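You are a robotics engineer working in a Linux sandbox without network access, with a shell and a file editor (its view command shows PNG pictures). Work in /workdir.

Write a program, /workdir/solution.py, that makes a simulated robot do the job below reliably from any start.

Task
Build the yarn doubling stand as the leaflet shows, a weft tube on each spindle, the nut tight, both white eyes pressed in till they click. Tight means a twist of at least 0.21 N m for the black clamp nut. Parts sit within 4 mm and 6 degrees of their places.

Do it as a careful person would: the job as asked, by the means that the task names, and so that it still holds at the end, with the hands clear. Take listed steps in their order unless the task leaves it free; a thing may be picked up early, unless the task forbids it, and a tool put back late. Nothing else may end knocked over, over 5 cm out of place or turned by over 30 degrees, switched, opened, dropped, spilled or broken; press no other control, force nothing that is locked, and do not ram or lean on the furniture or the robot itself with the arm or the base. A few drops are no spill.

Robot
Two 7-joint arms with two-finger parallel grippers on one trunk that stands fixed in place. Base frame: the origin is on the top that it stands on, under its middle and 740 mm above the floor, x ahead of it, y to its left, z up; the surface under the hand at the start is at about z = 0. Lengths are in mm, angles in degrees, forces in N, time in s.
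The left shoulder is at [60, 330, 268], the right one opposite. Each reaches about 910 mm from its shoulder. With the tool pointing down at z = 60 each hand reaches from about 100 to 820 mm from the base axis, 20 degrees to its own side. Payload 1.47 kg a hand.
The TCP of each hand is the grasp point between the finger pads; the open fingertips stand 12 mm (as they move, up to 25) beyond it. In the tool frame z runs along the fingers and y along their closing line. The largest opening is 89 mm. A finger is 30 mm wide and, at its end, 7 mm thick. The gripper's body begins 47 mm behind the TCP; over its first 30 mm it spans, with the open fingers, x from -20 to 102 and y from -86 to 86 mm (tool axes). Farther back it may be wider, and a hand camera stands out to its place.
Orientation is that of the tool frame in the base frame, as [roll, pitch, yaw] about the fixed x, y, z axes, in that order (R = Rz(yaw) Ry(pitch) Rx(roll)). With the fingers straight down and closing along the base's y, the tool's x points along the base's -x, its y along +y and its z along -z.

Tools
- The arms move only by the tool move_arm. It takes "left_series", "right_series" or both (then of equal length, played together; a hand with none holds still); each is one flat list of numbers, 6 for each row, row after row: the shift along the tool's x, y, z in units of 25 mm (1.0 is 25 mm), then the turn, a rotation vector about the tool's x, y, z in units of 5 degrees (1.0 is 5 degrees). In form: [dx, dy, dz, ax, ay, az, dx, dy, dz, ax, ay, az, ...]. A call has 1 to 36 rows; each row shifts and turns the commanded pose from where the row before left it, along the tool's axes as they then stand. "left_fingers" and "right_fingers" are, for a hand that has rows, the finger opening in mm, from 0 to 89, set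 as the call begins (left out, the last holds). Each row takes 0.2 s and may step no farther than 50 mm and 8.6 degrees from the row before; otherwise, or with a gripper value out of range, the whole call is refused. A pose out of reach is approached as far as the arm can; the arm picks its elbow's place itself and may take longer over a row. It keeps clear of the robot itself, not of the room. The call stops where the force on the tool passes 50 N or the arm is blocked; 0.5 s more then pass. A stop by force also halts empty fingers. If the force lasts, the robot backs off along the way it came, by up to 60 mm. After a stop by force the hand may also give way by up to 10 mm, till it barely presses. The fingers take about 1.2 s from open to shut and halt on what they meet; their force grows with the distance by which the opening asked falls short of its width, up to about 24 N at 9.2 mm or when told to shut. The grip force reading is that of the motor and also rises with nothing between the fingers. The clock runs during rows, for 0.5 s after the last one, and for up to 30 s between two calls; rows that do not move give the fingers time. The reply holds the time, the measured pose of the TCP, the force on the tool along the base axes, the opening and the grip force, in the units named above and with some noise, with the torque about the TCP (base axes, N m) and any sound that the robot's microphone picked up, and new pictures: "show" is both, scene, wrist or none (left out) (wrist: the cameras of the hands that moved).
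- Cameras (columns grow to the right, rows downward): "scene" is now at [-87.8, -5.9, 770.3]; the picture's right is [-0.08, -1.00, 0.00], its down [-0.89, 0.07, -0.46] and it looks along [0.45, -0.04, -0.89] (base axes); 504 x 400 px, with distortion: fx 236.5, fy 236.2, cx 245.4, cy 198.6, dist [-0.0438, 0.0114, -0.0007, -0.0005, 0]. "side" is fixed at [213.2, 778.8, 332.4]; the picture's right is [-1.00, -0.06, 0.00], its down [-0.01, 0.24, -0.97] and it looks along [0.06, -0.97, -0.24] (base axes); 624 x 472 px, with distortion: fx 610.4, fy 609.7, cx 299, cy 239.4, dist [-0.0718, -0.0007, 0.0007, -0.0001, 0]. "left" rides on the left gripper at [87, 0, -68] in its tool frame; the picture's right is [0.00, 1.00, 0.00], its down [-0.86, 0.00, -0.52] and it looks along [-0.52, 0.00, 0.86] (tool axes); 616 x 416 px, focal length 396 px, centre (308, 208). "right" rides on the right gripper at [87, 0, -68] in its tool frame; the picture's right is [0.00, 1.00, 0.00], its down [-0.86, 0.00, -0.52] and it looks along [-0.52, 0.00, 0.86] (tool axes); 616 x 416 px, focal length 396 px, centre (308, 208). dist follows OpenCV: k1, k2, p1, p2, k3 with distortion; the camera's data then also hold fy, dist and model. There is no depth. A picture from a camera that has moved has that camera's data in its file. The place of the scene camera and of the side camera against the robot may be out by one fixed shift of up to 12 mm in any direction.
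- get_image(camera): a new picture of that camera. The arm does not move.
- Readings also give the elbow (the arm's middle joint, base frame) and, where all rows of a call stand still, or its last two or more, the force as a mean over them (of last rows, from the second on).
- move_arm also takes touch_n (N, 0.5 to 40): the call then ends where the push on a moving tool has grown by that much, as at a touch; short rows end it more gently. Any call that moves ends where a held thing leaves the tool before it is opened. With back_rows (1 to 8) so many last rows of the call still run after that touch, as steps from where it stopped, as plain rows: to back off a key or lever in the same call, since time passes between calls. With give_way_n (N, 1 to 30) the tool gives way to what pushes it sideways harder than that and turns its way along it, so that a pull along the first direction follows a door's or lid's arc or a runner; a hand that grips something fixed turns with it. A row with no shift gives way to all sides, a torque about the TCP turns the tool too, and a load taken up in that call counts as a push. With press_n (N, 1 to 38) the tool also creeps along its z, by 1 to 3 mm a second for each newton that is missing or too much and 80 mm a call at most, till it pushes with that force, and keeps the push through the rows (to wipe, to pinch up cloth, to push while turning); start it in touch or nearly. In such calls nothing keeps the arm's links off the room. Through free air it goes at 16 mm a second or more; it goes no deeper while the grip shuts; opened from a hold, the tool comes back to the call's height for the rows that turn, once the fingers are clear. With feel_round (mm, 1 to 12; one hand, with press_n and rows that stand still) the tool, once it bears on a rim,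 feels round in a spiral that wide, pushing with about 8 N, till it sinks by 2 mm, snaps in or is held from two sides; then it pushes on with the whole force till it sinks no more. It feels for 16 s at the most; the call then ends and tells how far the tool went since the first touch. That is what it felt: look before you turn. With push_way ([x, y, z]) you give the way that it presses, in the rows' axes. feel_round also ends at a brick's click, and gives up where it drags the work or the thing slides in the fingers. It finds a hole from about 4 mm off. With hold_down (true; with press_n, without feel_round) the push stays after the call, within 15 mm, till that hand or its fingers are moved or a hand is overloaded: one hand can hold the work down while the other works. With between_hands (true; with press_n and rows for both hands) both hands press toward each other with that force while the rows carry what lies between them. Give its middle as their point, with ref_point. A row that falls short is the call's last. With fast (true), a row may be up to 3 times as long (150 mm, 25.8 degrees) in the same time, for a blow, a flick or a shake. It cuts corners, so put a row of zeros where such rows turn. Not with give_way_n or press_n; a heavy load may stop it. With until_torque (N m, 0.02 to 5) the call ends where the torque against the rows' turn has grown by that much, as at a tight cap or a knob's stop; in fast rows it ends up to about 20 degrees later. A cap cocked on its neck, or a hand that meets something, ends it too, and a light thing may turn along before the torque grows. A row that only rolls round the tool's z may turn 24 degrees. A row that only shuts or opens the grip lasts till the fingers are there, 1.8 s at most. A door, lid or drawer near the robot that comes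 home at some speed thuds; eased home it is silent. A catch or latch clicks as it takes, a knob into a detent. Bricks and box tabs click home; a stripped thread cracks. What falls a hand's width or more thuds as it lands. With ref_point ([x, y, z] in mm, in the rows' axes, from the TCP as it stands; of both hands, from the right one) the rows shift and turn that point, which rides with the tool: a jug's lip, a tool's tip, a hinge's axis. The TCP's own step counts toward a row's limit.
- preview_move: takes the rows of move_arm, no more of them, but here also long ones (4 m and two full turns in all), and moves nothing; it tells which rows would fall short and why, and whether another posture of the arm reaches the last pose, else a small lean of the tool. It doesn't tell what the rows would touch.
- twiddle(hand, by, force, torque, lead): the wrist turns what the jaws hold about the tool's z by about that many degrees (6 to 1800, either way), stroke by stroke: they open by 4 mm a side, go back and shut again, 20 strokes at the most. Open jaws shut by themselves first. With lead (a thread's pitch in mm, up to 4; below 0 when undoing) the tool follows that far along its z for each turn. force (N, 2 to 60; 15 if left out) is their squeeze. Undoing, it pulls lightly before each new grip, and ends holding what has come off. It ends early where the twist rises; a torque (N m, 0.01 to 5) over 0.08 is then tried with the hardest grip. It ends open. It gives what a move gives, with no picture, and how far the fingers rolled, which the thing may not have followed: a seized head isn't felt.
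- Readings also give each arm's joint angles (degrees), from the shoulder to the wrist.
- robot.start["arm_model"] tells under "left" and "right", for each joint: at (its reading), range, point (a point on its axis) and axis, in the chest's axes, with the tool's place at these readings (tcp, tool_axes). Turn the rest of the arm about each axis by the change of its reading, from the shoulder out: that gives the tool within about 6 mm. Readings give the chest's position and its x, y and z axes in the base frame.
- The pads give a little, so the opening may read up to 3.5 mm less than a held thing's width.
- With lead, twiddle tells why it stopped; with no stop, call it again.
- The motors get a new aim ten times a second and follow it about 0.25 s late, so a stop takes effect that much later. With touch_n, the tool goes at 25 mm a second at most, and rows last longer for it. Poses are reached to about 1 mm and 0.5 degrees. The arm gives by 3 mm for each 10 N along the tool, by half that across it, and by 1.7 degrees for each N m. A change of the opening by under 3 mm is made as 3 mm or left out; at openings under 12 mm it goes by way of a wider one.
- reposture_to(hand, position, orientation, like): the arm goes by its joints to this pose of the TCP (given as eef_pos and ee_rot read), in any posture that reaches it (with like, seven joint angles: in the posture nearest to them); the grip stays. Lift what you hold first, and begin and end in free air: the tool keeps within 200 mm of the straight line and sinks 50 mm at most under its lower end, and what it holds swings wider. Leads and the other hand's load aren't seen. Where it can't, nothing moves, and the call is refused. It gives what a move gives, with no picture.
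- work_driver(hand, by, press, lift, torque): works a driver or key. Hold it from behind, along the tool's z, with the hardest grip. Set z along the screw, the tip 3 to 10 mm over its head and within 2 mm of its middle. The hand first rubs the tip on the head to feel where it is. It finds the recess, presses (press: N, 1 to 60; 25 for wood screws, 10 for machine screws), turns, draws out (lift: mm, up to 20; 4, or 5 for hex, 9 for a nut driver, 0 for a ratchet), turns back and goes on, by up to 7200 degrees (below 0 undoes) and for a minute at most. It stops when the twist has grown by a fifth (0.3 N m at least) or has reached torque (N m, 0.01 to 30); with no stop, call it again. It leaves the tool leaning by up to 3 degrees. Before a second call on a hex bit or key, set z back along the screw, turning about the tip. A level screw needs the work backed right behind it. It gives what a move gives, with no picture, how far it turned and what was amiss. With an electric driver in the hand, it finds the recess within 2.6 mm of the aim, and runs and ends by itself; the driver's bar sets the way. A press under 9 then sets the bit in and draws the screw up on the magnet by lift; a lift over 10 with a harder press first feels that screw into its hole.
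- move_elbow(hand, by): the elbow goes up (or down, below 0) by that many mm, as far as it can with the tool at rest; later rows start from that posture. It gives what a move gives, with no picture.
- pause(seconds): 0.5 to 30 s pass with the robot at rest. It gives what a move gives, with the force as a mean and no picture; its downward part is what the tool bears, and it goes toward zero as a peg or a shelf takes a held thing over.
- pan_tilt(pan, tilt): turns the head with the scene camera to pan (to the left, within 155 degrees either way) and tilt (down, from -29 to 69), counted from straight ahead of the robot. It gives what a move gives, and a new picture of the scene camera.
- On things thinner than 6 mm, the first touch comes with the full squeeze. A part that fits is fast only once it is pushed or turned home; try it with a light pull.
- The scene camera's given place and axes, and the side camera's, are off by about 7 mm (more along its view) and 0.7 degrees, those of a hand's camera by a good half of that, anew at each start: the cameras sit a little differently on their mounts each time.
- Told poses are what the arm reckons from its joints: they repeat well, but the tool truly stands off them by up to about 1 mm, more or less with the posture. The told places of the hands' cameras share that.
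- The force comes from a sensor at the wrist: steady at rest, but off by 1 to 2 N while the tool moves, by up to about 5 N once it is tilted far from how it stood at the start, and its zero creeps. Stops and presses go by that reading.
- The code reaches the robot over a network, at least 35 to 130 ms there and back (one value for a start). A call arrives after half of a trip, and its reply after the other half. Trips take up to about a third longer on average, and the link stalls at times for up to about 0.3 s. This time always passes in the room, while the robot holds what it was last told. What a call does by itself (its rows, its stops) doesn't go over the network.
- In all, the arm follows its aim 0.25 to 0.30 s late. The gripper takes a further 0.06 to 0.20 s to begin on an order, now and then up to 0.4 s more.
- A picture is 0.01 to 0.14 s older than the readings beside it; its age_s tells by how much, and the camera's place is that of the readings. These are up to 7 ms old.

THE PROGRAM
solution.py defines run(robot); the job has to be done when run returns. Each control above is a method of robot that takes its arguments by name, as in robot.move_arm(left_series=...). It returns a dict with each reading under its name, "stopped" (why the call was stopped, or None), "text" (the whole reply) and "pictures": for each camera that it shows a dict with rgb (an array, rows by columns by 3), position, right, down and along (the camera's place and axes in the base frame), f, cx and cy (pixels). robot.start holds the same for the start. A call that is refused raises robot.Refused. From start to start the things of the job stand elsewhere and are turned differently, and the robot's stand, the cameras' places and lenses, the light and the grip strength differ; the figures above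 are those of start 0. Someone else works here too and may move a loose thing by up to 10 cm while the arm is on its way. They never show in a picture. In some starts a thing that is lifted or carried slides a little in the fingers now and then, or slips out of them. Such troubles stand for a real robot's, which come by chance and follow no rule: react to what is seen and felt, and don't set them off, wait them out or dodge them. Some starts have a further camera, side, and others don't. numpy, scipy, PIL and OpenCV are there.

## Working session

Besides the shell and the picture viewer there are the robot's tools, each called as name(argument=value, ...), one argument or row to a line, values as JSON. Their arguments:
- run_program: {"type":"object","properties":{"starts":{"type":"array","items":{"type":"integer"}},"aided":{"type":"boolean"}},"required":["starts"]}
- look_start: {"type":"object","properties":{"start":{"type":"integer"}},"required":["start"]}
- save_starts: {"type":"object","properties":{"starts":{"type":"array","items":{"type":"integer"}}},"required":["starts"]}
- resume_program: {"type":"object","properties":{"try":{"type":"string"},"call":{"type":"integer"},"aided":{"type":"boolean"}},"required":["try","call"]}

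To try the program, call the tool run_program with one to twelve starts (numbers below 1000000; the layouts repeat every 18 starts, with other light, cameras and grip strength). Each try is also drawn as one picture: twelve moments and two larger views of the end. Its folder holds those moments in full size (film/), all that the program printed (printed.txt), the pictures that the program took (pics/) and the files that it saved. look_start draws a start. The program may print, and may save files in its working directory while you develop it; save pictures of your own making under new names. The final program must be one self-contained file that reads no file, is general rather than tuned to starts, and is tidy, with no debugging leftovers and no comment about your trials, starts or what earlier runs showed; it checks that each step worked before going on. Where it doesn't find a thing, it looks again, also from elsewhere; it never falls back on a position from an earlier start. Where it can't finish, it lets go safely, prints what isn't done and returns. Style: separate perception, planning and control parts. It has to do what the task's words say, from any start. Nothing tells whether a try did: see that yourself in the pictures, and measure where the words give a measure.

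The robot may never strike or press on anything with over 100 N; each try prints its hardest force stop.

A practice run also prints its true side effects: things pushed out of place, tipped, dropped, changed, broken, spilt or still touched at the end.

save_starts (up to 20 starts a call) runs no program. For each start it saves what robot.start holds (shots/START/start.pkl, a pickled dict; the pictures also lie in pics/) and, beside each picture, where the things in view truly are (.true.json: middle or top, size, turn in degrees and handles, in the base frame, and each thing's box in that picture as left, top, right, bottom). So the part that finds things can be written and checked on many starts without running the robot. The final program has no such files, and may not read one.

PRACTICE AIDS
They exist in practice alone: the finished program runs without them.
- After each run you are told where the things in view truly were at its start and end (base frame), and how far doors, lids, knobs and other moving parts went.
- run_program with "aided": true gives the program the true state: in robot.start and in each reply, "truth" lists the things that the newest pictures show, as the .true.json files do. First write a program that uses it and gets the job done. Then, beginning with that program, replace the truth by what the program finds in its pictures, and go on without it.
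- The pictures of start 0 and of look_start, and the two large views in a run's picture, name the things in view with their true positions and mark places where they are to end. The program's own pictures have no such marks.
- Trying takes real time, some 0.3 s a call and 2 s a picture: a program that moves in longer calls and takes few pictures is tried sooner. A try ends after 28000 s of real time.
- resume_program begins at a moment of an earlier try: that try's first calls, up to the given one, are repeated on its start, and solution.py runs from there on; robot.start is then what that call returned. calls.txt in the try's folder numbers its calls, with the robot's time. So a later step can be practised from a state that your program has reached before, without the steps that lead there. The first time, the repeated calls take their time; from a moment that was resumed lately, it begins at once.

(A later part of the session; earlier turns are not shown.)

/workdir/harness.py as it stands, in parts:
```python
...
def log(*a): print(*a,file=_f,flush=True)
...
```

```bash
    return [spots[i] for i in np.argsort(abs(spots[:, 1]) / 20 - np.minimum(room, 60)) if room[i] > 25]
'''
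open('src/c_plan.py','w').write(s)
s=open('src/a_geo.py').read().replace("import cached_property","import cache, cached_property");open('src/a_geo.py','w').write(s)
E
cat > src/d_control.py <<'E'


# ======================================================================================
# Control
# ======================================================================================

class Setback(Exception):
    """A step did not work out."""


class Hand:
    """One arm with its gripper and camera, and what it holds."""

    def __init__(self, robot, side):
        self.robot, self.side, self.reply = robot, side, robot.start
        self.kinematics, self.camera = Kinematics(robot.start, side), Camera()
        self.aim, self.sounds = self.pose, ""
        self.load, self.hold, self.width = None, None, None     # hold: the load's pose in the tool

    def reading(self, name):
        return np.array(self.reply[f"{self.side}_{name}"], float)

    @property
    def pose(self):
        return reported_pose(self.reply, self.side)

    @property
    def opening(self):
        return float(self.reading("width"))

    @property
    def joints(self):
        return self.reading("joint angles")

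    @property
    def force(self):
        return self.reading("ft_force")

    @property
    def load_pose(self):
        return self.pose @ self.hold

    def body(self, spare):
        return Body(self.opening, self.load and carry(self.hold, self.load.shape.skin), spare)

    def solids(self):
        return self.kinematics.links(self.joints) + [
            solid.at(self.pose) for solid in finger_solids(self.opening) + HAND_SOLIDS]

    def call(self, control, **arguments):
        try:
            self.reply = getattr(self.robot, control)(**arguments)
        except self.robot.Refused as refusal:
            self.aim = self.pose
            raise Setback(f"the {self.side} arm refused a move ({refusal})") from None
        self.sounds += str(self.reply.get("heard", ""))
        if self.load and self.opening < 0.5 * self.width:
            kind, self.load, self.aim = self.load.kind, None, self.pose
            raise Setback(f"the {kind} slipped out of the fingers")

    def follow(self, path, fingers=None, **options):
        """Moves through the poses; tells whether something stopped the hand."""
        if fingers is not None:
            options[self.side + "_fingers"] = float(np.clip(fingers, 0, 89))
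        while path:
            rows, path = [], leg(self.aim, path[0]) + path[1:]
            for pose in path[:36]:
                step, self.aim = inverse(self.aim) @ pose, pose
                rows += [*(step[:3, 3] / 25), *(turn_vector(step) / 5)]
            self.call("move_arm", **options, **{self.side + "_series": [float(v) for v in rows]})
            if self.reply["stopped"]:
                reached = min(path, key=lambda p: norm(difference(p, self.pose)))
                self.aim = frame(self.pose[:3, 3], reached)
                return True
            lag, path = difference(self.pose, self.aim), path[36:]
            if norm(self.force) < 3 and (norm(lag[:3]) > 2.5 or norm(lag[3:]) > 1.5):
                self.aim = self.pose
        return False

    def move(self, goal, step=30.0, **options):
        return self.follow(leg(self.aim, goal, step), **options)

    def shift(self, by, step=30.0, **options):
        return self.move(shifted(self.aim, by), step, **options)

    def wait(self, rows=1, **options):
        return self.follow([self.aim] * rows, **options)

    def feel(self, by, force):
        """Shifts till the tool meets a force, slowly over the last stretch."""
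        near = shifted(self.aim, by - min(norm(by), 14) * unit(by))
        return self.follow(leg(self.aim, near, 3) + leg(near, shifted(self.aim, by), 1), touch_n=force)

    def settle(self, goal, point=(0, 0, 0), within=0.25):
        """Brings a point of the tool's frame exactly over its place, against the joints' friction."""
        self.follow(leg(self.aim, goal, 10) + [goal])
        for gain in (0.8, 0.6, 0.5, 0.5, 0.5):
            error = (carry(goal, point) - carry(self.pose, point)) * (1, 1, 0)
            if not within < norm(error) < 4:
                break
            self.shift(gain * error)

    def reposture(self, pose):
        """Goes to a pose by the joints, ending with the elbow up."""
        joints = self.kinematics.posture(pose)
        if joints is None:
            raise Setback(f"a pose is out of the {self.side} arm's reach")
        angles = Rotation.from_matrix(pose[:3, :3]).as_euler("xyz", degrees=True)
        self.call("reposture_to", hand=self.side, position=pose[:3, 3].tolist(),
                  orientation=angles.tolist(), like=joints.tolist())
        self.aim = self.pose if self.reply["stopped"] else pose

    def raise_elbow(self):
        """Keeps to one family of postures, in which the arm's small errors repeat."""
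        if abs(self.joints[2]) > 12:
            self.call("move_elbow", hand=self.side, by=200)

    def look(self):
        self.wait(2, show="wrist")
        return View(self.reply["pictures"][self.side], self.camera, self.pose, self.opening)

    def grip(self, part, width):
        """Shuts the fingers on a part, which they centre and square between them."""
        self.wait(fingers=0)
        self.wait(2)
        if abs(self.opening - width) > 3.5:
            self.wait(fingers=width + 12)
            raise Setback(f"the fingers did not get hold of the {part.kind}")
        hold = inverse(self.pose) @ part.pose
        squared = turn_onto(hold[:3, 2], hold[:3, 2] * (1, 0, 1)) if abs(hold[1, 2]) < 0.3 else np.eye(3)
        self.load, self.width = part, self.opening
        self.hold = frame(hold[:3, 3] * (1, 0, 1), squared @ hold[:3, :3])

    def release(self):
        part, self.load = self.load, None
        part.pose = self.load_pose
        self.wait(fingers=self.width + 13)
        self.wait()
        return part

    def screw(self, torque):
        """Turns what stands between the fingers down its thread; tells whether it came tight."""
        self.load = None
        self.call("twiddle", hand=self.side, by=900, lead=1.0, torque=torque, force=15)
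        self.aim = self.pose
        return "torque" in (self.reply["stopped"] or "")
E
cat > src/e_job.py <<'E'


# ======================================================================================
# The job
# ======================================================================================

SEEN = 0.42             # the rating from which a thing counts as seen
NUT_TORQUE = 0.32
ATTEMPTS = 5
LOOSE_KINDS = ("orange tube", "purple tube", "fittings board", "weft board", "post", "spindle",
               "bar", "nut", "eye")


class Workbench:
    """Both hands and the scene: getting about, finding things, taking and leaving them."""

    def __init__(self, robot):
        self.hands = [Hand(robot, "left"), Hand(robot, "right")]
        self.scene = Scene([hand.kinematics.shoulder for hand in self.hands])
        self.block = None

    def other(self, hand):
        return self.hands[hand is self.hands[0]]

    def obstacles(self, hand, *without):
        return self.scene.solids(*without) + self.other(hand).solids()

    @staticmethod
    def lookout(hand, out=420, ahead=370):
        """A pose high over the table on the hand's own side, with the camera looking down."""
        return frame((ahead, out * np.sign(hand.kinematics.shoulder[1]), 330), tool_down(0, 20))

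    def travel(self, hand, goal):
        for _ in range(3):
            paths = (route(hand.kinematics, hand.joints, hand.aim, goal, hand.body(spare),
                           self.obstacles(hand)) for spare in (12, 4, 0))
            path = next(filter(None, paths), None)
            if path is None:
                raise Setback(f"the {hand.side} hand found no clear way")
            if hand.follow(path):
                raise Setback(f"the {hand.side} hand was stopped on its way")
            hand.raise_elbow()
            if norm(difference(hand.pose, goal)) < 4:
                return
        raise Setback(f"the {hand.side} hand fell short of its goal")

    def back_off(self, hand, by=50):
        hand.move(hand.aim @ frame((0, 0, -by)), 8)

    def park(self, hand):
        goal = self.lookout(hand)
        if hand.pose[2, 2] > -0.6:
            hand.reposture(goal)
        elif norm(difference(hand.pose, goal)) > 10:
            self.travel(hand, goal)

    def summon(self, hand):
        """Leaves the table to one hand, with its fingers open and out of the camera's way."""
        self.park(self.other(hand))
        if not hand.load and hand.opening < 85:
            hand.wait(fingers=89)

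    def view_from(self, hand, pose):
        self.travel(hand, pose)
        return hand.look()

    def sweep(self, hand, attempt=0):
        """Views of the hand's half of the table; each attempt has other viewpoints."""
        self.summon(hand)
        ahead, outs = ((370, (420, 220, 20)), (310, (520, 320, 90)), (450, (500, 280, 60)))[attempt % 3]
        return [self.view_from(hand, self.lookout(hand, out, ahead)) for out in outs]

    def close_views(self, hand, thing, offset=0):
        self.summon(hand)
        poses = plan_views(hand.kinematics, thing.neck(), hand.body(12), self.obstacles(hand),
                           self.scene.solids(thing)[1:], offset=offset)
        if not poses:
            raise Setback(f"the {thing.kind} cannot be seen from near by")
        return [self.view_from(hand, pose) for pose in poses]

    def sight_block(self, hand, views):
        """Finds the block anew, in the views or else from above, and moves the stand there."""
        built = [thing for thing in self.scene.things if thing.built]
        for attempt in range(4):
            found = search("block", views, self.scene.solids(*built))
            if found and found[0][0] > 0.3:
                if self.block is None:
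                    self.block = Thing("block", found[0][1])
                    self.block.built = True
                    self.scene.things.append(self.block)
                self.scene.move_stand(self.block, found[0][1])
                return
            views = self.sweep(hand, attempt)[-1:]
        raise Setback("the block was not found")

    def calibrate(self, hand, view):
        """Rolls the tool over the block at two heights to learn how its camera sits."""
        for _ in range(4):
            self.sight_block(hand, [view])
            stations, middle = [], self.block.pose[:3, 3]
            for height, rolls in ((290, (0, -115, 115)), (155, (115, -115, 0))):
                poses = [frame(middle + height * Z, tool_down(hand.kinematics.heading(middle) + roll))
                         for roll in rolls]
                self.travel(hand, poses[0])
                stations.append([])
                for pose in poses:
                    hand.reposture(pose)
                    stations[-1].append(hand.look())
            pose, worst = calibrate(hand.camera, self.block.pose, stations)
            if worst > 0.6:
                self.scene.move_stand(self.block, level(pose))
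                return
            hand.camera.mount = CAMERA_MOUNT
            view = self.view_from(hand, self.lookout(hand, 20))
        raise Setback(f"the {hand.side} camera could not be calibrated")

    def take_stock(self, views):
        """Adds to the scene what it lacks and the views show."""
        scene = self.scene
        for kind in LOOSE_KINDS:
            board, places = HOLDERS.get(kind, (None, ()))
            for holder, place in itertools.product(scene.loose(board), places):
                pose = holder.pose @ frame(place)
                if scene.missing(kind) and all(norm(difference(t.pose, pose)[:3]) > 20
                                               for t in scene.loose(kind)):
                    merit, pose = fit_widely(SHAPES[kind], pose, views, trust(1, 0.5), scene.solids(), 2)
                    scene.things += [Thing(kind, pose)] * int(merit > SEEN)
        for kind in sorted(LOOSE_KINDS, key=HOLDERS.__contains__):
            if scene.missing(kind):
                found = search(kind, views, scene.solids())[:scene.missing(kind)]
                scene.things += [Thing(kind, pose) for merit, pose in found if merit > SEEN]
                if kind.endswith("board") and scene.loose(kind):
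                    return self.take_stock(views)

    def prepare(self):
        for hand in self.hands:
            hand.shift(80 * Z, fingers=89)
        for hand in self.hands:
            hand.reposture(self.lookout(hand))
        views = []
        for hand in self.hands:
            self.calibrate(hand, self.view_from(hand, self.lookout(hand, 20)))
            views += self.sweep(hand)
            self.park(hand)
        self.scene.fixtures += find_leaflet(views)
        self.take_stock(views)

    def survey(self, attempt):
        """Forgets where the loose things were, and looks for them all anew."""
        views = [view for hand in self.hands for view in self.sweep(hand, attempt)]
        self.scene.forget(*(thing for thing in self.scene.things if not thing.built))
        self.sight_block(self.hands[1], views)
        self.take_stock(views)

    def inspect(self, hand, part, offset):
        """Measures a loose part from near by; tells whether it is there."""
        views, guesses = self.close_views(hand, part, offset), [part.pose]
        if part.shape.reach < 50:
            guesses += tumbled(part.shape, part.pose)
        elif part.kind == "bar":
            guesses += [part.pose @ frame(rotation=way) for way in resting_ways("bar")[1:]]
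        if part.kind in HOLDERS and abs(part.pose[2, 2]) > 0.9:
            merit, pose = fit_widely(part.shape, part.pose, views, trust(3, 1), self.scene.solids(part), 2)
        else:
            merit, pose = best_fit(part.kind, guesses, views, self.scene.solids(part), 5)
        if pose[2, 2] < 0 and part.kind.endswith(("tube", "spindle")):
            pose = pose @ frame(rotation=turn(X, 180))
        if merit > SEEN:
            part.pose = pose
        return merit > SEEN

    def locate(self, kind, attempt):
        """A loose part of a kind, exactly measured, and the hand to take it with."""
        for again in range(4):
            for part in sorted(self.scene.loose(kind), key=lambda thing: -thing.pose[0, 3]):
                hand = self.hands[int(part.pose[1, 3] < 0)]
                if self.inspect(hand, part, 15 * ((attempt + again + 1) % 3 - 1)):
                    return hand, part
            if again < 3:
                self.survey(again)
        raise Setback(f"no loose {kind} was found")

    def close_in(self, hand, part, grasp, screens):
        """From a little way off, looks once more, moves the fingers round the part and shuts them."""
        view = hand.look()
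        pose = fit(part.shape, part.pose, [view], trust((1, 1, 0.3), 0.5, view.tool), screens)
        if rating(part.shape, pose, [view], screens) < 0.25:
            raise Setback(f"the {part.kind} was no longer in its place")
        part.pose, goal = pose, pose @ grasp.tool
        way = goal[:3, 2] * ((goal[:3, 3] - hand.aim[:3, 3]) @ goal[:3, 2])
        hand.move(shifted(goal, -way))
        if hand.feel(way, 4):
            if norm(difference(hand.pose, goal)[:3]) > 3:
                raise Setback(f"the fingers met something beside the {part.kind}")
            self.back_off(hand, 1)
        else:
            hand.settle(goal, within=0.6)
        hand.grip(part, grasp.width)

    def check_hold(self, hand):
        """Measures how the part sits in the fingers; gives the view."""
        view, shape = hand.look(), hand.load.shape
        pose = fit(shape, hand.load_pose, [view], trust((1, 1, 0.3), (1, 2, 1), view.tool),
                   self.scene.solids(), 1.5)
        hand.hold = inverse(view.tool) @ pose
        return view

    def pick(self, hand, part, ways):
        grasp = plan_grasp(hand.kinematics, part.pose, ways, self.obstacles(hand, part))
        if grasp is None:
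            raise Setback(f"there is no room to take hold of the {part.kind}")
        overlap = 25 - carry(inverse(grasp.tool), part.shape.skin)[:, 2].min()
        hand.wait(fingers=grasp.opening)
        self.travel(hand, part.pose @ grasp.tool @ frame((0, 0, -overlap - 18)))
        self.close_in(hand, part, grasp, self.scene.solids(part))
        self.scene.forget(part)
        self.check_hold(hand)
        way_up = part.pose[:3, 2] if part.pose[2, 2] > 0.995 else Z
        if hand.shift(45 * way_up, 4, touch_n=15):
            raise Setback(f"the {part.kind} caught on something")
        self.check_hold(hand)

    def hand_over(self, giver):
        """Passes a part that is held by its lower end to the other hand, which takes its top."""
        taker, part = self.other(giver), giver.load
        plan = plan_handover(giver.kinematics, taker.kinematics, part.kind, giver.hold, giver.opening)
        if plan is None:
            raise Setback(f"the {part.kind} cannot be handed over")
        meeting, grasp = plan
        self.park(giver)
        giver.reposture(meeting)
        self.check_hold(giver)
        part.pose = giver.load_pose
        taker.wait(fingers=grasp.opening)
        taker.reposture(part.pose @ grasp.tool @ frame((0, 0, -80)))
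        overlap = 25 - carry(inverse(grasp.tool), part.shape.skin)[:, 2].min()
        taker.move(part.pose @ grasp.tool @ frame((0, 0, -overlap - 12)), 10)
        self.close_in(taker, part, grasp, [s.at(giver.pose) for s in finger_solids(giver.opening)])
        giver.release()
        self.back_off(giver, 80)
        self.park(giver)
        self.check_hold(taker)
        taker.reposture(self.lookout(taker, 200))
        return taker

    def put_down(self, hand, places=()):
        """Stands the held part in one of the places, or else on a free spot of the table."""
        part, attitude = hand.load, frame(rotation=hand.load_pose)
        attitude = level(attitude) if attitude[2, 2] > 0.5 else attitude
        spots = free_spots(hand.kinematics, self.obstacles(hand), norm(part.shape.half[:2]))
        for place in [*places, *(shifted(attitude, s - part.shape.lowest(attitude) * Z) for s in spots)]:
            spin = plan_placing(hand.kinematics, part.kind, hand.hold, Body(hand.width + 13),
                                shifted(place, Z), 45, self.obstacles(hand))
            if spin is not None:
                self.travel(hand, shifted(place @ spin @ inverse(hand.hold), 45 * Z))
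                hand.feel(-50 * Z, 3)
                self.scene.things.append(hand.release())
                self.back_off(hand, 70)
                return part
        raise Setback(f"there is no room to put the {part.kind} down")

    def fetch(self, kind, attempt):
        """Gets a loose part into a hand, held by its top; gives that hand."""
        hand, part = self.locate(kind, attempt)
        if part.pose[2, 2] > 0.7:
            self.pick(hand, part, top_grasps(kind))
            return hand
        self.pick(hand, part, low_grasps(kind, part.pose))
        return self.hand_over(hand)

    def let_go(self):
        """Frees both hands, putting back what they hold, and parks them."""
        for hand in sorted(self.hands, key=lambda hand: bool(hand.load)):
            if norm(difference(hand.pose, self.lookout(hand))) > 10:
                with suppress(Setback):
                    self.back_off(hand, 45)
            with suppress(Setback):
                if hand.load:
                    origin = [hand.load.pose] * (hand.load.kind in HOLDERS)
                    self.park(hand)
                    self.put_down(hand, [pose for pose in origin if pose[2, 3] < 150])
            with suppress(Setback):
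                self.park(hand)


class Assembly:
    """The leaflet's steps."""

    # Where to try the mouth of a hole, along and across the camera's line of sight.
    TRIES = ((0, 0), (0, 0), (1.2, 0), (-1.2, 0), (0, 1.1), (0, -1.1), (2.4, 0), (-2.4, 0))

    def __init__(self, bench):
        self.bench, self.scene, self.fitted = bench, bench.scene, {}

    def line_up(self, hand, base, along):
        """Carries the held part over its seat and measures both; gives the part's turn there."""
        bench, kind, block = self.bench, hand.load.kind, self.bench.block
        above, aside = SEATS[kind].depth + 25, 36 * (hand.load.shape.half[0] > 20)
        for _ in range(3):
            seat = seat_pose(kind, base, along)
            spin = plan_placing(hand.kinematics, kind, hand.hold, Body(hand.width + 13), seat, above,
                                bench.obstacles(hand, base))
            if spin is None:
                raise Setback(f"the seat of the {kind} is out of reach")
            tool = shifted(seat @ spin @ inverse(hand.hold), above * Z)
            bench.travel(hand, tool @ frame((0, aside, 0)))
            views = [bench.check_hold(hand)]
            for thing in dict.fromkeys((block, base)):
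                screens = self.scene.solids(thing) + hand.load.shape.at(hand.load_pose)
                pose = fit(thing.shape, thing.pose, views, trust((5, 5, 0.5), (0.02, 0.02, 3)), screens)
                if rating(thing.shape, pose, views, screens) < 0.25:
                    break
                if thing is base:
                    base.pose = pose
                    return spin
                self.scene.move_stand(block, pose)
            bench.sight_block(hand, [bench.view_from(hand, bench.lookout(hand, 20))])
        raise Setback(f"the seat of the {kind} was not seen")

    def enter(self, hand, seat):
        """Feels for the mouth of the seat till the held part goes in."""
        shape, depth = hand.load.shape, SEATS[hand.load.kind].depth
        for offset in self.TRIES:
            for _ in range(3):
                hold, foot = hand.hold, carry(hand.hold, -shape.half * Z)
                tool = shifted(seat @ inverse(hold), (depth + 4) * Z)
                hand.settle(tool @ frame((*offset, 0)), foot)
                self.bench.check_hold(hand)
                if norm(carry(hand.hold, -shape.half * Z) - foot) < 0.6:
                    break
            hand.shift(-10 * Z, 0.7, touch_n=5)
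            short = hand.load_pose[2, 3] - seat[2, 3] - depth
            if short < -2.4:
                return
            hand.shift(4 * Z, 2)
        raise Setback(f"the {hand.load.kind} did not find its seat")

    def push_home(self, hand, seat):
        for force, twist in ((7, 2), (10, -4), (12, 2), (15, 0)):
            hand.feel((seat[2, 3] - hand.load_pose[2, 3] - 6) * Z, force)
            if hand.load_pose[2, 3] - seat[2, 3] < SEATS[hand.load.kind].proud + 2.4:
                return
            hand.move(nudged(hand.aim, np.r_[0.15 * hand.force[:2], 2, 0, 0, twist]))
        raise Setback(f"the {hand.load.kind} jammed")

    def tighten(self, hand, seat):
        """Runs the nut down till the torque is reached, and reached again without further turn."""
        for _ in range(7):
            if hand.screw(NUT_TORQUE) and abs(hand.reply["fingers rolled"]) < 45:
                return
            level_now = hand.pose[2, 3] - seat[2, 3]
            if level_now < GRIPS["nut"].tool()[2, 3] - 3:
                break
            hand.settle(frame(seat[:3, 3] + level_now * Z, tool_down(bearing(hand.pose[:3, 0]))),
                        within=0.6)
        raise Setback("the nut did not come tight")

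    def click_in(self, hand, eye):
        """Presses on the eye's head with shut fingers till it clicks."""
        top = carry(eye.pose, eye.shape.half * Z)
        hand.wait(fingers=0)
        self.bench.travel(hand, frame(top + (fingertip(0) + 14) * Z,
                                      tool_down(hand.kinematics.heading(top))))
        rest = hand.force[2]
        hand.feel(-20 * Z, 3)
        for _ in range(25):
            if self.clicked(hand) or hand.force[2] - rest > 30:
                break
            hand.shift(-1.5 * Z, 0.5)
        hand.shift(45 * Z, 3)
        if not self.clicked(hand):
            raise Setback("the eye did not click")

    @staticmethod
    def clicked(hand):
        return "snap" in hand.sounds or "click" in hand.sounds

    def confirm(self, hand, part, seat, proud=0.0):
        """Checks from near by that a part sits in its seat."""
        for offset in (0, 30):
            views = self.bench.close_views(hand, part, offset)
            merit, pose = fit_widely(part.shape, seat, views, trust(3, 2), self.scene.solids(part), 1.5)
            error = difference(pose, seat)
            if merit > SEEN:
                part.pose = pose
                if norm(error[:2]) < 3.5 and error[2] < 2.5 + proud and norm(error[3:5]) < 5 + proud:
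                    return
        raise Setback(f"the {part.kind} does not sit in its place")

    def install(self, kind, base, along, attempt):
        bench = self.bench
        hand = bench.fetch(kind, attempt)
        if kind == "nut" and (hand.hold[2, 2] > -0.997 or norm(hand.hold[:2, 3]) > 2):
            bench.put_down(hand)
            hand = bench.fetch(kind, attempt)
        part, spin = hand.load, self.line_up(hand, base, along)
        seat = seat_pose(kind, base, along)
        self.enter(hand, seat @ spin)
        hand.sounds = ""
        self.push_home(hand, seat)
        self.scene.things.append(part)
        if kind != "nut":
            hand.release()
        part.pose = seat
        if kind == "nut":
            self.tighten(hand, seat)
        bench.back_off(hand, 70)
        if kind == "eye" and not self.clicked(hand):
            self.confirm(hand, part, seat, SEATS[kind].proud)
            self.click_in(hand, part)
        self.confirm(hand, part, seat)
        part.built = True
        return part

    def step(self, kind, end):
        """Builds in one part, at an end of the block (1 or -1) or in its middle (0)."""
        carrier = SEATS[kind].base
        base = self.fitted.get((carrier, end)) or self.fitted.get((carrier, 0), self.bench.block)
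        for attempt in range(ATTEMPTS):
            try:
                self.fitted[kind, end] = self.install(
                    kind, base, 0 if carrier == "spindle" else end * PITCH, attempt)
                return
            except Setback as setback:
                print(f"Setback: {setback}.")
                self.bench.let_go()
        raise Setback(f"the {kind} could not be fitted")


def run(robot):
    bench = Workbench(robot)
    assembly = Assembly(bench)
    steps = [("spindle", -1), ("spindle", 1), ("purple tube", -1), ("orange tube", 1), ("post", 0),
             ("bar", 0), ("nut", 0), ("eye", 1), ("eye", -1)]
    try:
        bench.prepare()
        if bench.block.pose[1, 0] < 0:
            bench.block.pose = bench.block.pose @ frame(rotation=turn(Z, 180))
        while steps:
            assembly.step(*steps[0])
            steps.pop(0)
        print("The stand is built.")
    except Setback as setback:
        print(f"Stopped, as {setback}. Not done: {', '.join(kind for kind, _ in steps)}.")
    bench.let_go()
E
sed -i 's/^from functools/from contextlib import suppress\nfrom functools/' src/a_geo.py
cat >> harness.py <<'E'
import functools
def _near(kind,P):
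    c=[t for t in SPY.truth or [] if KIND.get(t['name'])==kind]
    if not c: return ''
    t=min(c,key=lambda t:norm(np.array(t['centre'])-P[:3,3]));return f"err {(P[:3,3]-t['centre']).round(1)} tilt {t['tilt']}"
def _d(kind,P): return f"{kind} {P[:3,3].round(1)} tilt {angle_between(P[:3,2],Z):.1f} {_near(kind,P)}"
_LAST=[0]
def _keep(f):
    def g(*a,**k): r=f(*a,**k);_LAST[0]=r if np.isscalar(r) else r[0];return r
    return g
rating=_keep(rating);best_fit=_keep(best_fit);fit_widely=_keep(fit_widely)
def _trace(cls,name,after=None):
    f=getattr(cls,name)
    def g(self,*a,**k):
        old=TAG[0];TAG[0]=name if name!='check_hold' else 'hold '+a[0].load.kind
        if not after: log('>',name,'#%d'%SPY.n,*[x for x in a if isinstance(x,(str,int))])
        try: r=f(self,*a,**k)
        except Setback as e:
            if not hasattr(e,'seen'): e.seen=1;log('!! SETBACK #%d'%SPY.n,name,e)
            raise
        finally: TAG[0]=old
        if after: log('=',name,'#%d v%d'%(SPY.n,len(REC)-1),after(self,r,*a))
        return r
    setattr(cls,name,g)
def _hold(s,v,h,*a):
    REC[-1]['hold']=h.hold
    return f"{h.hold[:3,3].round(1)} {np.degrees(h.hold[:2,2]).round(1)} r{rating(h.load.shape,h.load_pose,[v],s.scene.solids()):.2f} w{h.opening} {_near(h.load.kind,h.load_pose)}"
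for _n in 'survey pick hand_over put_down let_go sight_block'.split(): _trace(Workbench,_n)
for _n in 'install tighten click_in'.split(): _trace(Assembly,_n)
_trace(Workbench,'calibrate',lambda s,r,h,*a:f"{difference(h.camera.mount,CAMERA_MOUNT)} {_d('block',s.block.pose)} r{_LAST[0]:.2f}")
_trace(Workbench,'take_stock',lambda s,r,*a:'; '.join(f"{t.kind[:4]} {t.pose[:3,3].round().astype(int)}" for t in s.scene.things))
_trace(Workbench,'inspect',lambda s,r,h,p,*a:f"{r} r{_LAST[0]:.2f} {_d(p.kind,p.pose)}")
_trace(Workbench,'close_in',lambda s,r,h,p,g,*a:f"r{_LAST[0]:.2f} lean {angle_between(g.tool[:3,2],-Z):.0f} open {g.opening-g.width:.0f} {_d(p.kind,p.pose)}")
_trace(Workbench,'check_hold',_hold)
_trace(Assembly,'line_up',lambda s,r,h,b,*a:f"r{_LAST[0]:.2f} {_d(b.kind,b.pose)}")
for _n in('enter','push_home'):_trace(Assembly,_n,lambda s,r,h,seat,*a:f"{(h.load_pose[:3,3]-seat[:3,3]).round(1)} F{h.force}")
_trace(Assembly,'confirm',lambda s,r,h,p,seat,*a:f"r{_LAST[0]:.2f} {difference(p.pose,seat).round(1)} {_d(p.kind,p.pose)}")
E
cat > mk.sh <<'E'
cat src/[a-e]_*.py harness.py > solution.py; python -m pyflakes solution.py 2>/dev/null | head; python -c "compile(open('solution.py').read(),'s','exec')"
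E
sh mk.sh; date
```

```text
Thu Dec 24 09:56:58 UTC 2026
```

run_program(
  starts=[40,35],
  aided=true,
)

```text
start 40: the program ran to its end; ended at 1132 s after 504 calls; force stops 0; side effects: none; picture: runs/011_start40/film.png
truly, at the start (base frame, mm): dark oak block middle [303.0, -36.0, 17.0], turned 122.0 degrees; steel spindle middle [414.0, 270.0, 68.0], turned -94.0 degrees; orange weft tube middle [271.0, 307.0, 41.0], turned 12.0 degrees; steel spindle middle [408.0, 190.0, 68.0], turned -94.0 degrees; purple weft tube middle [361.0, 303.0, 44.0], turned 56.0 degrees; square post middle [445.0, -359.0, 109.0], turned -89.0 degrees; guide bar middle [368.0, -265.0, 14.0], turned 1.0 degrees; black clamp nut middle [355.0, -361.0, 14.0], turned 82.0 degrees; white thread eye middle [239.0, -344.0, 10.0], turned 161.0 degrees; white thread eye middle [352.0, -320.0, 16.0], turned -87.0 degrees; weft board middle [366.0, 233.0, 14.0], turned -94.0 degrees; doubling stand leaflet middle [606.0, -45.0, 133.0], turned -89.0 degrees; fittings board middle [369.0, -320.0, 13.0], turned -89.0 degrees
truly, at the end (base frame, mm): dark oak block middle [303.0, -36.0, 17.0], turned 122.0 degrees; steel spindle middle [345.0, -104.0, 72.0], turned -148.0 degrees; orange weft tube middle [260.0, 34.0, 72.0], turned -36.0 degrees; steel spindle middle [261.0, 33.0, 72.0], turned -133.0 degrees; purple weft tube middle [343.0, -104.0, 72.0], turned 0.0 degrees; square post middle [303.0, -36.0, 113.0], turned -58.0 degrees; guide bar middle [303.0, -35.0, 195.0], turned 122.0 degrees; black clamp nut middle [303.0, -36.0, 210.0], turned 147.0 degrees; white thread eye middle [169.0, -275.0, 10.0], turned 179.0 degrees; white thread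 eye middle [261.0, 33.0, 203.0], turned -25.0 degrees; blue towel middle [290.0, 516.0, 26.0], its own corners [[234.0, 430.0, 9.0], [267.0, 485.0, 1.0], [325.0, 600.0, 1.0], [230.0, 480.0, 14.0]], 16% lying open; fittings board middle [369.0, -320.0, 13.0], turned -89.0 degrees; weft board middle [366.0, 233.0, 14.0], turned -94.0 degrees
Setback: the fingers did not get hold of the eye.
Setback: the fingers did not get hold of the eye.
Setback: the fingers did not get hold of the eye.
Setback: the fingers did not get hold of the eye.
Setback: the fingers did not get hold of the eye.
Stopped, as the eye could not be fitted. Not done: eye.

start 35: the program ran to its end; ended at 1168 s after 543 calls; force stops 0; side effects: none; picture: runs/011_start35/film.png
truly, at the start (base frame, mm): dark oak block middle [301.0, -30.0, 17.0], turned 46.0 degrees; steel spindle middle [352.0, 333.0, 68.0], turned -69.0 degrees; orange weft tube middle [431.0, 288.0, 41.0], turned 0.0 degrees; steel spindle middle [381.0, 259.0, 68.0], turned -69.0 degrees; purple weft tube middle [256.0, 279.0, 44.0], turned -87.0 degrees; square post middle [435.0, -320.0, 109.0], turned -90.0 degrees; guide bar middle [360.0, -225.0, 14.0], turned 0.0 degrees; black clamp nut middle [446.0, -268.0, 14.0], turned -99.0 degrees; white thread eye middle [349.0, -277.0, 16.0], turned -59.0 degrees; white thread eye middle [203.0, -308.0, 10.0], turned -58.0 degrees; weft board middle [324.0, 280.0, 14.0], turned -69.0 degrees; doubling stand leaflet middle [610.0, 0.0, 133.0], turned -90.0 degrees; fittings board middle [360.0, -280.0, 13.0], turned -90.0 degrees
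truly, at the end (base frame, mm): dark oak block middle [301.0, -30.0, 17.0], turned 46.0 degrees; steel spindle middle [357.0, 28.0, 72.0], turned -119.0 degrees; orange weft tube middle [356.0, 30.0, 72.0], turned -56.0 degrees; steel spindle middle [246.0, -88.0, 72.0], turned -117.0 degrees; purple weft tube middle [245.0, -87.0, 72.0], turned -134.0 degrees; square post middle [301.0, -31.0, 113.0], turned -44.0 degrees; guide bar middle [301.0, -30.0, 195.0], turned 45.0 degrees; black clamp nut middle [301.0, -31.0, 210.0], turned 165.0 degrees; white thread eye middle [358.0, 26.0, 203.0], turned -13.0 degrees; white thread eye middle [482.0, -371.0, 10.0], turned 178.0 degrees; blue towel middle [290.0, 566.0, 26.0], its own corners [[234.0, 480.0, 9.0], [267.0, 535.0, 1.0], [325.0, 650.0, 1.0], [230.0, 530.0, 14.0]], 16% lying open; fittings board middle [360.0, -280.0, 13.0], turned -90.0 degrees; weft board middle [324.0, 280.0, 14.0], turned -69.0 degrees
truly, parts that move: left window handle turns from 0 (shut) to 90 (open) degrees: 0 at the start, 0 to 0 on the way, 0 at the end
Setback: the eye slipped out of the fingers.
Setback: there is no room to take hold of the eye.
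Setback: there is no room to take hold of the eye.
Setback: there is no room to take hold of the eye.
Setback: there is no room to take hold of the eye.
Stopped, as the eye could not be fitted. Not done: eye.
```

```bash
cd /workdir; grep -v '^   ' runs/011_start35/log.txt | cut -c1-170 | head -70; grep -m3 -B1 move_elbow runs/011_start35/log.txt | cut -c1-250
```

```text
> sight_block #7
= calibrate #22 v6 [ 2.11 -0.27  2.52  0.17 -0.14  0.01] block [301.1 -29.8  17.2] tilt 0.0 err [0.1 0.2 0.2] tilt 0 r0.96
> sight_block #36
= calibrate #51 v16 [-2.09 -2.99  1.84 -0.07  0.13  0.1 ] block [301.4 -30.2  17.1] tilt 0.0 err [ 0.4 -0.2  0.1] tilt 0 r0.95
= take_stock #62 v19 bloc [301 -30  17]; oran [430 288  42]; purp [256 279  45]; fitt [ 359 -277    0]; post [ 437 -319  109]; weft [323 280   0]; spin [351 333  68]; spi
= take_stock #62 v19 bloc [301 -30  17]; oran [430 288  42]; purp [256 279  45]; fitt [ 359 -277    0]; post [ 437 -319  109]; weft [323 280   0]; spin [351 333  68]; spi
= take_stock #62 v19 bloc [301 -30  17]; oran [430 288  42]; purp [256 279  45]; fitt [ 359 -277    0]; post [ 437 -319  109]; weft [323 280   0]; spin [351 333  68]; spi
> install #62 spindle -80 0
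= inspect #66 v21 True r0.83 spindle [380.1 258.9  68.5] tilt 0.2 err [-0.9 -0.1  0.5] tilt 0
> pick #66
= close_in #74 v22 r0.89 lean 0 open 14 spindle [379.7 259.   68.5] tilt 0.0 err [-1.3 -0.   0.5] tilt 0
= check_hold #75 v23 [ 0.1 -0.1 53.8] [ 0.2 -0.2] r0.89 w8.0 err [-1.3  0.6  0.5] tilt 0
= check_hold #77 v24 [ 0.3 -0.2 53.8] [ 0.1 -0.1] r0.90 w8.0 err [-0.6  1.1  0.4] tilt 0
= check_hold #80 v25 [ 0.5 -0.1 53.9] [ 1.3 -0.1] r0.73 w8.0 err [-0.   0.8  1.5] tilt 0
= line_up #80 v25 r0.96 block [301.4 -29.8  17.2] tilt 0.0 err [0.4 0.2 0.2] tilt 0
= check_hold #82 v26 [ 1.2 -0.1 53.9] [ 0.6 -0.1] r0.75 w8.0 err [ 0.7 -0.1  1.9] tilt 2
= check_hold #88 v27 [ 1.4 -0.1 54. ] [ 0.4 -0.1] r0.78 w8.0 err [-0.   0.4  1.5] tilt 1
= enter #89 v27 [-0.3  0.2 14.1] F[-0.2  0.1 -0.4]
= push_home #90 v27 [ 0.5 -0.8  1.4] F[-0.1 -0.3  0.7]
= confirm #100 v29 r0.76 [ 0.1  0.4  0.7 -0.  -0.1 -0. ] spindle [246.2 -87.2  72.9] tilt 0.1 err [0.2 0.8 0.9] tilt 0
> install #100 spindle 80 0
= inspect #105 v31 True r0.78 spindle [351.3 333.6  68.7] tilt 0.2 err [-0.7  0.6  0.7] tilt 0
> pick #105
= close_in #113 v32 r0.85 lean 0 open 14 spindle [351.3 333.7  68.7] tilt 0.2 err [-0.7 -0.3  0.7] tilt 0
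= check_hold #114 v33 [ 0.  -0.1 53.6] [ 0.  -0.2] r0.91 w8.0 err [-0.9  0.3  0.7] tilt 0
= check_hold #116 v34 [-0.  -0.1 53.6] [ 0.  -0.1] r0.91 w8.0 err [-0.8  0.4  0.5] tilt 0
= check_hold #119 v35 [-0.  -0.1 53.6] [ 0.  -0.1] r0.86 w8.0 err [0.1 0.3 0.4] tilt 0
= line_up #119 v35 r0.96 block [301.2 -30.3  17.4] tilt 0.0 err [ 0.2 -0.3  0.4] tilt 0
= check_hold #126 v36 [-0.1 -0.1 53.6] [ 0.  -0.1] r0.84 w8.0 err [-0.8  0.4  0.7] tilt 0
= enter #127 v36 [-0.   0.5 14.1] F[-0.4 -0.2 -0.1]
= push_home #128 v36 [0.6 0.2 0.6] F[-0.5 -0.3  0.4]
= confirm #137 v38 r0.74 [ 0.5  0.2  0.4 -0.   0.   0. ] spindle [357.   27.7  72.8] tilt 0.0 err [-0.   0.7  0.8] tilt 0
> install #137 purple tube 0 0
= inspect #142 v40 True r0.81 purple tube [255.8 279.3  44.5] tilt 0.3 err [-0.2  0.3  0.5] tilt 0
> pick #142
= close_in #151 v41 r0.77 lean 8 open 14 purple tube [256.  279.1  44.6] tilt 0.4 err [-0.  -0.9  0.6] tilt 0
= check_hold #152 v42 [ 0.8 -0.2 28.3] [-8.1  0.1] r0.76 w46.4 err [ 0.5 -0.3  0.6] tilt 0
= check_hold #154 v43 [ 0.9 -0.2 28.2] [-8.  0.] r0.86 w46.4 err [0.3 0.1 1. ] tilt 0
= check_hold #157 v44 [ 1.  -0.1 28.1] [-8.   0.1] r0.82 w46.4 err [ 0.1 -0.1  0.8] tilt 0
= line_up #157 v44 r0.79 spindle [246.  -87.3  73. ] tilt 0.1 err [0.  0.7 1. ] tilt 0
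= check_hold #164 v45 [ 1.  -0.1 28. ] [-7.8  0. ] r0.88 w46.4 err [ 0.4 -0.2  1.6] tilt 0
= enter #165 v45 [ 0.3 -0.2 91.4] F[-0.2 -0.4 -0.7]
= push_home #167 v45 [ 0.  -0.3  0.5] F[-0.4 -0.2  0.4]
= confirm #177 v47 r0.75 [-0.4  0.9  0.1  0.2  0.1 -0. ] purple tube [245.5 -86.3  72.6] tilt 0.2 err [0.5 0.7 0.6] tilt 0
> install #177 orange tube 0 0
= inspect #181 v49 True r0.85 orange tube [430.8 288.   41.8] tilt 9.8 err [-0.2  0.   0.8] tilt 10
> pick #181
= close_in #190 v50 r0.83 lean 0 open 14 orange tube [430.9 287.8  42. ] tilt 9.8 err [-0.1 -0.2  1. ] tilt 10
= check_hold #191 v51 [ 0.2 -0.2 27. ] [ 0.  -0.1] r0.69 w47.6 err [-0.3  0.   1. ] tilt 10
= check_hold #193 v52 [ 0.5 -0.1 27. ] [-0.3 -0.3] r0.77 w47.6 err [ 0.5 -0.3  1.1] tilt 10
= check_hold #196 v53 [-0.2 -0.  27. ] [-0.8 -0.5] r0.80 w46.8 err [ 0.5 -0.3  1.2] tilt 0
= line_up #196 v53 r0.64 spindle [356.7  27.7  72.9] tilt 0.0 err [-0.3  0.7  0.9] tilt 0
= check_hold #203 v54 [-0.3 -0.  27. ] [-0.8 -0.5] r0.82 w46.8 err [ 0.6 -0.4  0.7] tilt 0
= enter #204 v54 [-0.4  0.2 91.8] F[-0.1 -0.2 -0.5]
= push_home #206 v54 [-0.9  1.7  0.2] F[-0.4  0.1  0.8]
= confirm #216 v56 r0.76 [-0.9  2.   0.4 -0.4  0.2  0. ] orange tube [355.8  29.7  72.8] tilt 0.4 err [-0.2 -0.3  0.8] tilt 0
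> install #216 post 0 0
= inspect #222 v58 True r0.83 post [ 435.1 -319.6  108.5] tilt 0.3 err [ 0.1  0.4 -0.5] tilt 0
> pick #222
= close_in #231 v59 r0.88 lean 0 open 14 post [ 435.6 -319.9  108.7] tilt 0.3 err [ 0.6  0.1 -0.3] tilt 0
= check_hold #232 v60 [-0.6  0.1 73.7] [0.2 0. ] r0.90 w22.0 err [ 0.2 -0.3 -0.1] tilt 0
= check_hold #234 v61 [-0.8  0.1 73.4] [0.6 0. ] r0.91 w22.0 err [-0.   0.1  0.5] tilt 0
= check_hold #237 v62 [-0.6  0.1 73.3] [0.6 0. ] r0.81 w22.0 err [ 0.6 -0.3  1.2] tilt 0
= line_up #237 v62 r0.92 block [301.5 -29.6  17. ] tilt 0.0 err [0.5 0.4 0. ] tilt 0
= check_hold #244 v63 [-0.6  0.1 73.1] [0.7 0. ] r0.82 w22.0 err [ 1.1 -0.1  0.9] tilt 0
= enter #245 v63 [ 0.2  0.2 13.9] F[-0.2 -0.9 -0.5]
= push_home #246 v63 [0.6 0.4 1.1] F[-0.6 -0.8  0.8]
= confirm #256 v65 r0.72 [ 0.1 -0.5 -0.4  0.3  0.1  0.4] post [301.7 -30.1 112.1] tilt 0.3 err [ 0.7 -0.1 -0.9] tilt 0
> install #256 bar 0 0
= inspect #261 v67 True r0.93 bar [ 360.2 -225.6   13.6] tilt 0.1 err [ 0.2 -0.6 -0.4] tilt 0
   #5 12.2 l  series=14 [370.3, 19.2, 330.4] F [0.0, -0.2, 0.3] w 88.8   |T [0.02, 0.01, 0.0] [-179.7, -19.8, -0.1] [-19 -38  55 122  22  65  28]
   #6 13.7 l move_elbow by=200 [369.7, 19.8, 329.3] F [-0.2, 0.0, 0.3] w 88.8  {'left hand out of reach, approached as far as the arm can': 'row 1'} |T [0.0, 0.0, 0.0] [180.0, -20.0, -0.1] [ 24 -20  24 124  -7  62  50]
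--
   #8 18.2 l  series=10 [298.8, -32.1, 307.1] F [-0.4, 0.0, 0.1] w 88.8   |T [0.0, -0.04, 0.0] [180.0, 0.1, -56.8] [ 34 -10  21 113   4  76  -3]
   #9 19.1 l move_elbow by=200 [299.1, -31.8, 307.1] F [-0.1, -0.1, 0.0] w 88.8  {'left hand out of reach, approached as far as the arm can': 'row 1'} |T [0.02, -0.02, 0.01] [179.9, 0.1, -56.7] [ 34  -9  21 113   4  76  -3]
--
   #23 50.5 l  series=17 [369.6, 420.6, 329.5] F [-0.1, -0.4, 0.2] w 88.8   |T [0.06, -0.02, 0.04] [179.7, -19.8, 0.0] [ 13 -52 -23 144 -17  66  -1]
   #24 51.7 l move_elbow by=200 [369.6, 420.0, 329.5] F [-0.3, 0.0, 0.0] w 88.8  {'left hand out of reach, approached as far as the arm can': 'row 1'} |T [0.0, -0.04, 0.01] [179.9, -19.8, 0.0] [ -6 -48 -10 145  -3  64 -14]
```

```bash
cd /workdir && cat > lg.sh <<'E'
# lg.sh dir from to : calls from..to compactly
awk -v a=$2 -v b=$3 '/^   #[0-9]/{n=substr($1,2)+0} n>=a&&n<=b' runs/$1/log.txt | grep -v '^   view' | sed -E "s/\|T \[[^]]*\]//; s/\{'(left|right) hand out[^}]*\}/OOR/; s/, / /g; s/ +/ /g; s/series=/n/; s/stopped in row/STOP/; s/ \((left|right) hand\)//; s/the force on the tool changed by as much as was asked/touch/" | cut -c1-${4:-170}
E
n=$(grep -m1 SETBACK runs/011_start35/log.txt | sed -E 's/.*#([0-9]+).*/\1/'); sh lg.sh 011_start35 $((n-25)) $n | grep -v 'n1 \['; n=$(grep -m1 SETBACK runs/011_start40/log.txt | sed -E 's/.*#([0-9]+).*/\1/'); sh lg.sh 011_start40 $((n-14)) $n
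```

```text
 #442 976.6 r n6 [357.8 25.4 282.2] F [-0.1 0.8 -0.2] w 88.8 [179.8 -0.1 5.0] [ 21 -3 28 111 1 72 44]
 #443 977.5 r move_elbow by=200 [357.8 25.3 281.8] F [0.0 0.9 -0.2] w 88.8 OOR [179.8 -0.1 5.2] [ 21 -3 28 111 1 72 44]
 #444 978.5 r n2 [357.8 25.3 281.9] F [0.0 0.8 -0.2] w 88.8 [179.8 -0.1 5.2] [ 21 -3 28 111 1 72 44]
 #445 981.6 r n12 [356.6 26.6 281.6] F [-0.1 0.7 0.0] w 88.8 [179.8 0.2 95.2] [ 24 -3 26 111 1 72 -46]
 #446 982.5 r move_elbow by=200 [356.5 26.7 281.7] F [-0.2 0.8 -0.1] w 88.8 OOR [179.8 0.2 95.1] [ 24 -3 26 111 1 72 -46]
 #447 983.5 r n2 [356.5 26.7 281.7] F [-0.1 0.7 -0.1] w 88.8 [179.8 0.2 95.1] [ 24 -3 26 111 1 72 -46]
= confirm #447 v109 r0.78 [ 1.2 -1.5 0.6 -0.4 0.2 -0. ] eye [357.8 25.7 203.5] tilt 0.4 err [-0.2 -0.3 0.5] tilt 0
> install #447 eye -80 0
 #448 988.7 r n20 [223.6 -277.7 79.3] F [0.0 0.9 0.0] w 88.8 [179.9 24.3 55.0] [ 13 -28 19 168 -2 60 -25]
 #449 989.6 r move_elbow by=200 [223.8 -277.5 79.5] F [-0.1 0.8 -0.1] w 88.8 OOR [179.8 24.1 55.0] [ 13 -28 19 168 -2 60 -26]
 #450 990.6 r n2 [223.6 -277.6 78.5] F [0.1 0.8 -0.1] w 88.8 [179.8 24.1 55.0] [ 13 -28 19 168 -2 60 -25]
 #451 993.5 r n11 [222.3 -307.2 84.3] F [0.2 1.0 0.1] w 88.8 [-179.9 11.9 -10.0] [ -4 -45 10 176 11 60 6]
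 #452 994.5 r n2 [222.4 -307.1 84.3] F [0.0 0.8 -0.2] w 88.8 [-179.9 11.9 -9.9] [ -3 -45 10 176 11 60 6]
= inspect #452 v111 True r0.80 eye [ 202.7 -307.1 9.8] tilt 179.6 err [-0.3 0.9 -0.2] tilt 180
> pick #452
 #454 999.1 r n5 [214.5 -315.7 61.2] F [-0.2 0.8 -0.2] w 24.8 [179.6 19.7 -35.8] [-12 -33 7 176 16 56 18]
 #455 1000.1 r n2 [214.8 -315.8 61.4] F [-0.2 0.7 0.0] w 24.8 [179.7 19.7 -35.8] [-12 -33 7 175 16 56 18]
 #457 1005.2 r touch_n=4 n18 [208.0 -310.6 38.9] F [0.1 0.7 -0.1] w 24.8 [179.6 19.7 -35.8] [-10 -29 8 178 18 49 18]
 #458 1006.2 r n2 [208.1 -310.6 39.0] F [0.1 0.8 0.0] w 24.8 [179.6 19.7 -35.8] [-10 -29 8 178 18 50 18]
 #463 1010.9 r n2 [209.1 -310.8 38.8] F [0.1 0.8 0.4] w 10.8 [179.6 19.7 -35.8] [-10 -28 8 178 18 49 18]
= close_in #463 v112 r0.79 lean 160 open 14 eye [ 203. -307.2 9.7] tilt 179.8 err [-0. -0.2 -0.3] tilt 180
 #464 1011.9 r n2 [209.1 -310.8 38.8] F [0.1 0.7 0.4] w 10.8 [179.6 19.7 -35.8] [-10 -28 8 178 18 49 18]
= check_hold #464 v113 [ 3. 0.1 29.6] [19.5 -0.3] r0.69 w10.8 err [ 0.1 0.1 -0.1] tilt 180
 #465 1015.0 r touch_n=15 n12 [208.1 -310.5 83.8] F [-0.1 0.8 -0.1] w 10.8 [179.7 19.7 -35.8] [-13 -41 9 175 16 65 19]
 #466 1016.0 r n2 [208.0 -310.4 83.6] F [-0.1 0.8 -0.1] w 10.8 [179.7 19.7 -35.8] [-13 -41 9 175 16 65 19]
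= check_hold #466 v114 [ 3. 0.1 29.6] [19.3 -0.7] r0.63 w10.8 err [ 0.1 0.5 -0.2] tilt 180
> hand_over #466
 #467 1020.2 r n11 [368.8 -420.3 330.2] F [-0.6 0.4 -0.3] w 0.0 STOP 11: the held thing left the tool {'heard': 'thud'} [-179.9 -20.1 -0.2] [-11 -48 -7 145 0 64 -16]
!! SETBACK #467 hand_over the eye slipped out of the fingers
> let_go #467
> install #467 eye -80 1
> survey #467 0
 #407 957.5 r n2 [173.8 -238.7 82.5] F [0.4 0.4 0.1] w 88.4 [179.8 23.9 87.5] [ 63 -38 -8 174 -18 66 -19]
 #408 961.1 r n15 [205.8 -272.7 82.5] F [-0.3 0.8 -0.1] w 88.4 [-179.8 24.0 -2.2] [ 33 -32 -23 169 -5 64 21]
 #409 962.2 r move_elbow by=200 [205.6 -272.4 82.3] F [-0.5 0.8 0.0] w 88.4 OOR [-179.8 24.0 -2.0] [ 22 -30 -11 169 2 63 15]
 #410 963.2 r n2 [205.6 -272.4 82.4] F [-0.4 0.8 0.1] w 88.4 [-179.8 24.0 -2.0] [ 23 -30 -11 169 2 63 15]
= inspect #410 v103 True r0.80 eye [ 171.5 -273.7 10.7] tilt 179.4 err [-0.5 0.3 0.7] tilt 180
> pick #410
 #411 966.4 r fingers=25.4 n1 [205.7 -273.2 82.3] F [-0.2 0.7 0.0] w 25.2 [-179.8 24.0 -2.0] [ 22 -30 -11 169 2 64 15]
 #412 968.4 r n7 [189.4 -285.9 60.2] F [-0.3 0.4 0.1] w 25.2 [179.8 29.8 -38.0] [ 10 -30 -18 175 8 59 28]
 #413 969.3 r move_elbow by=200 [189.5 -285.9 60.3] F [-0.3 0.6 0.1] w 25.2 OOR [179.8 29.8 -37.9] [ 10 -30 -18 175 8 59 28]
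 #414 970.3 r n2 [189.4 -285.9 60.3] F [-0.2 0.6 0.1] w 25.2 [179.8 29.8 -37.9] [ 10 -30 -18 175 8 59 28]
 #415 971.2 r n1 [189.4 -285.9 60.3] F [-0.2 0.5 0.2] w 25.2 [179.8 29.8 -37.9] [ 10 -30 -18 175 8 59 28]
 #416 975.2 r touch_n=4 n17 [181.0 -279.9 41.5] F [-0.2 0.5 0.2] w 25.2 [179.7 29.8 -37.9] [ 12 -26 -18 177 10 54 27]
 #417 976.2 r n2 [181.1 -279.9 41.6] F [-0.3 0.5 0.3] w 25.2 [179.8 29.8 -37.9] [ 12 -26 -18 177 10 54 27]
 #418 977.0 r n1 [179.7 -279.7 41.4] F [-0.2 0.6 0.3] w 25.2 [179.7 29.8 -37.9] [ 12 -27 -18 178 10 54 27]
 #419 978.6 r fingers=0.0 n1 [181.4 -279.9 42.9] F [0.2 -0.8 5.1] w 0.0 [179.4 30.1 -38.1] [ 12 -26 -18 177 10 54 27]
 #420 979.6 r n2 [181.4 -279.8 42.9] F [0.1 -0.7 5.1] w 0.0 [179.4 30.1 -38.0] [ 12 -26 -18 177 10 54 27]
 #421 981.4 r fingers=23.4 n1 [181.3 -279.9 42.9] F [-0.4 0.5 0.1] w 22.9 [179.4 30.2 -38.1] [ 12 -26 -18 177 10 54 27]
!! SETBACK #421 close_in the fingers did not get hold of the eye
> let_go #421
```

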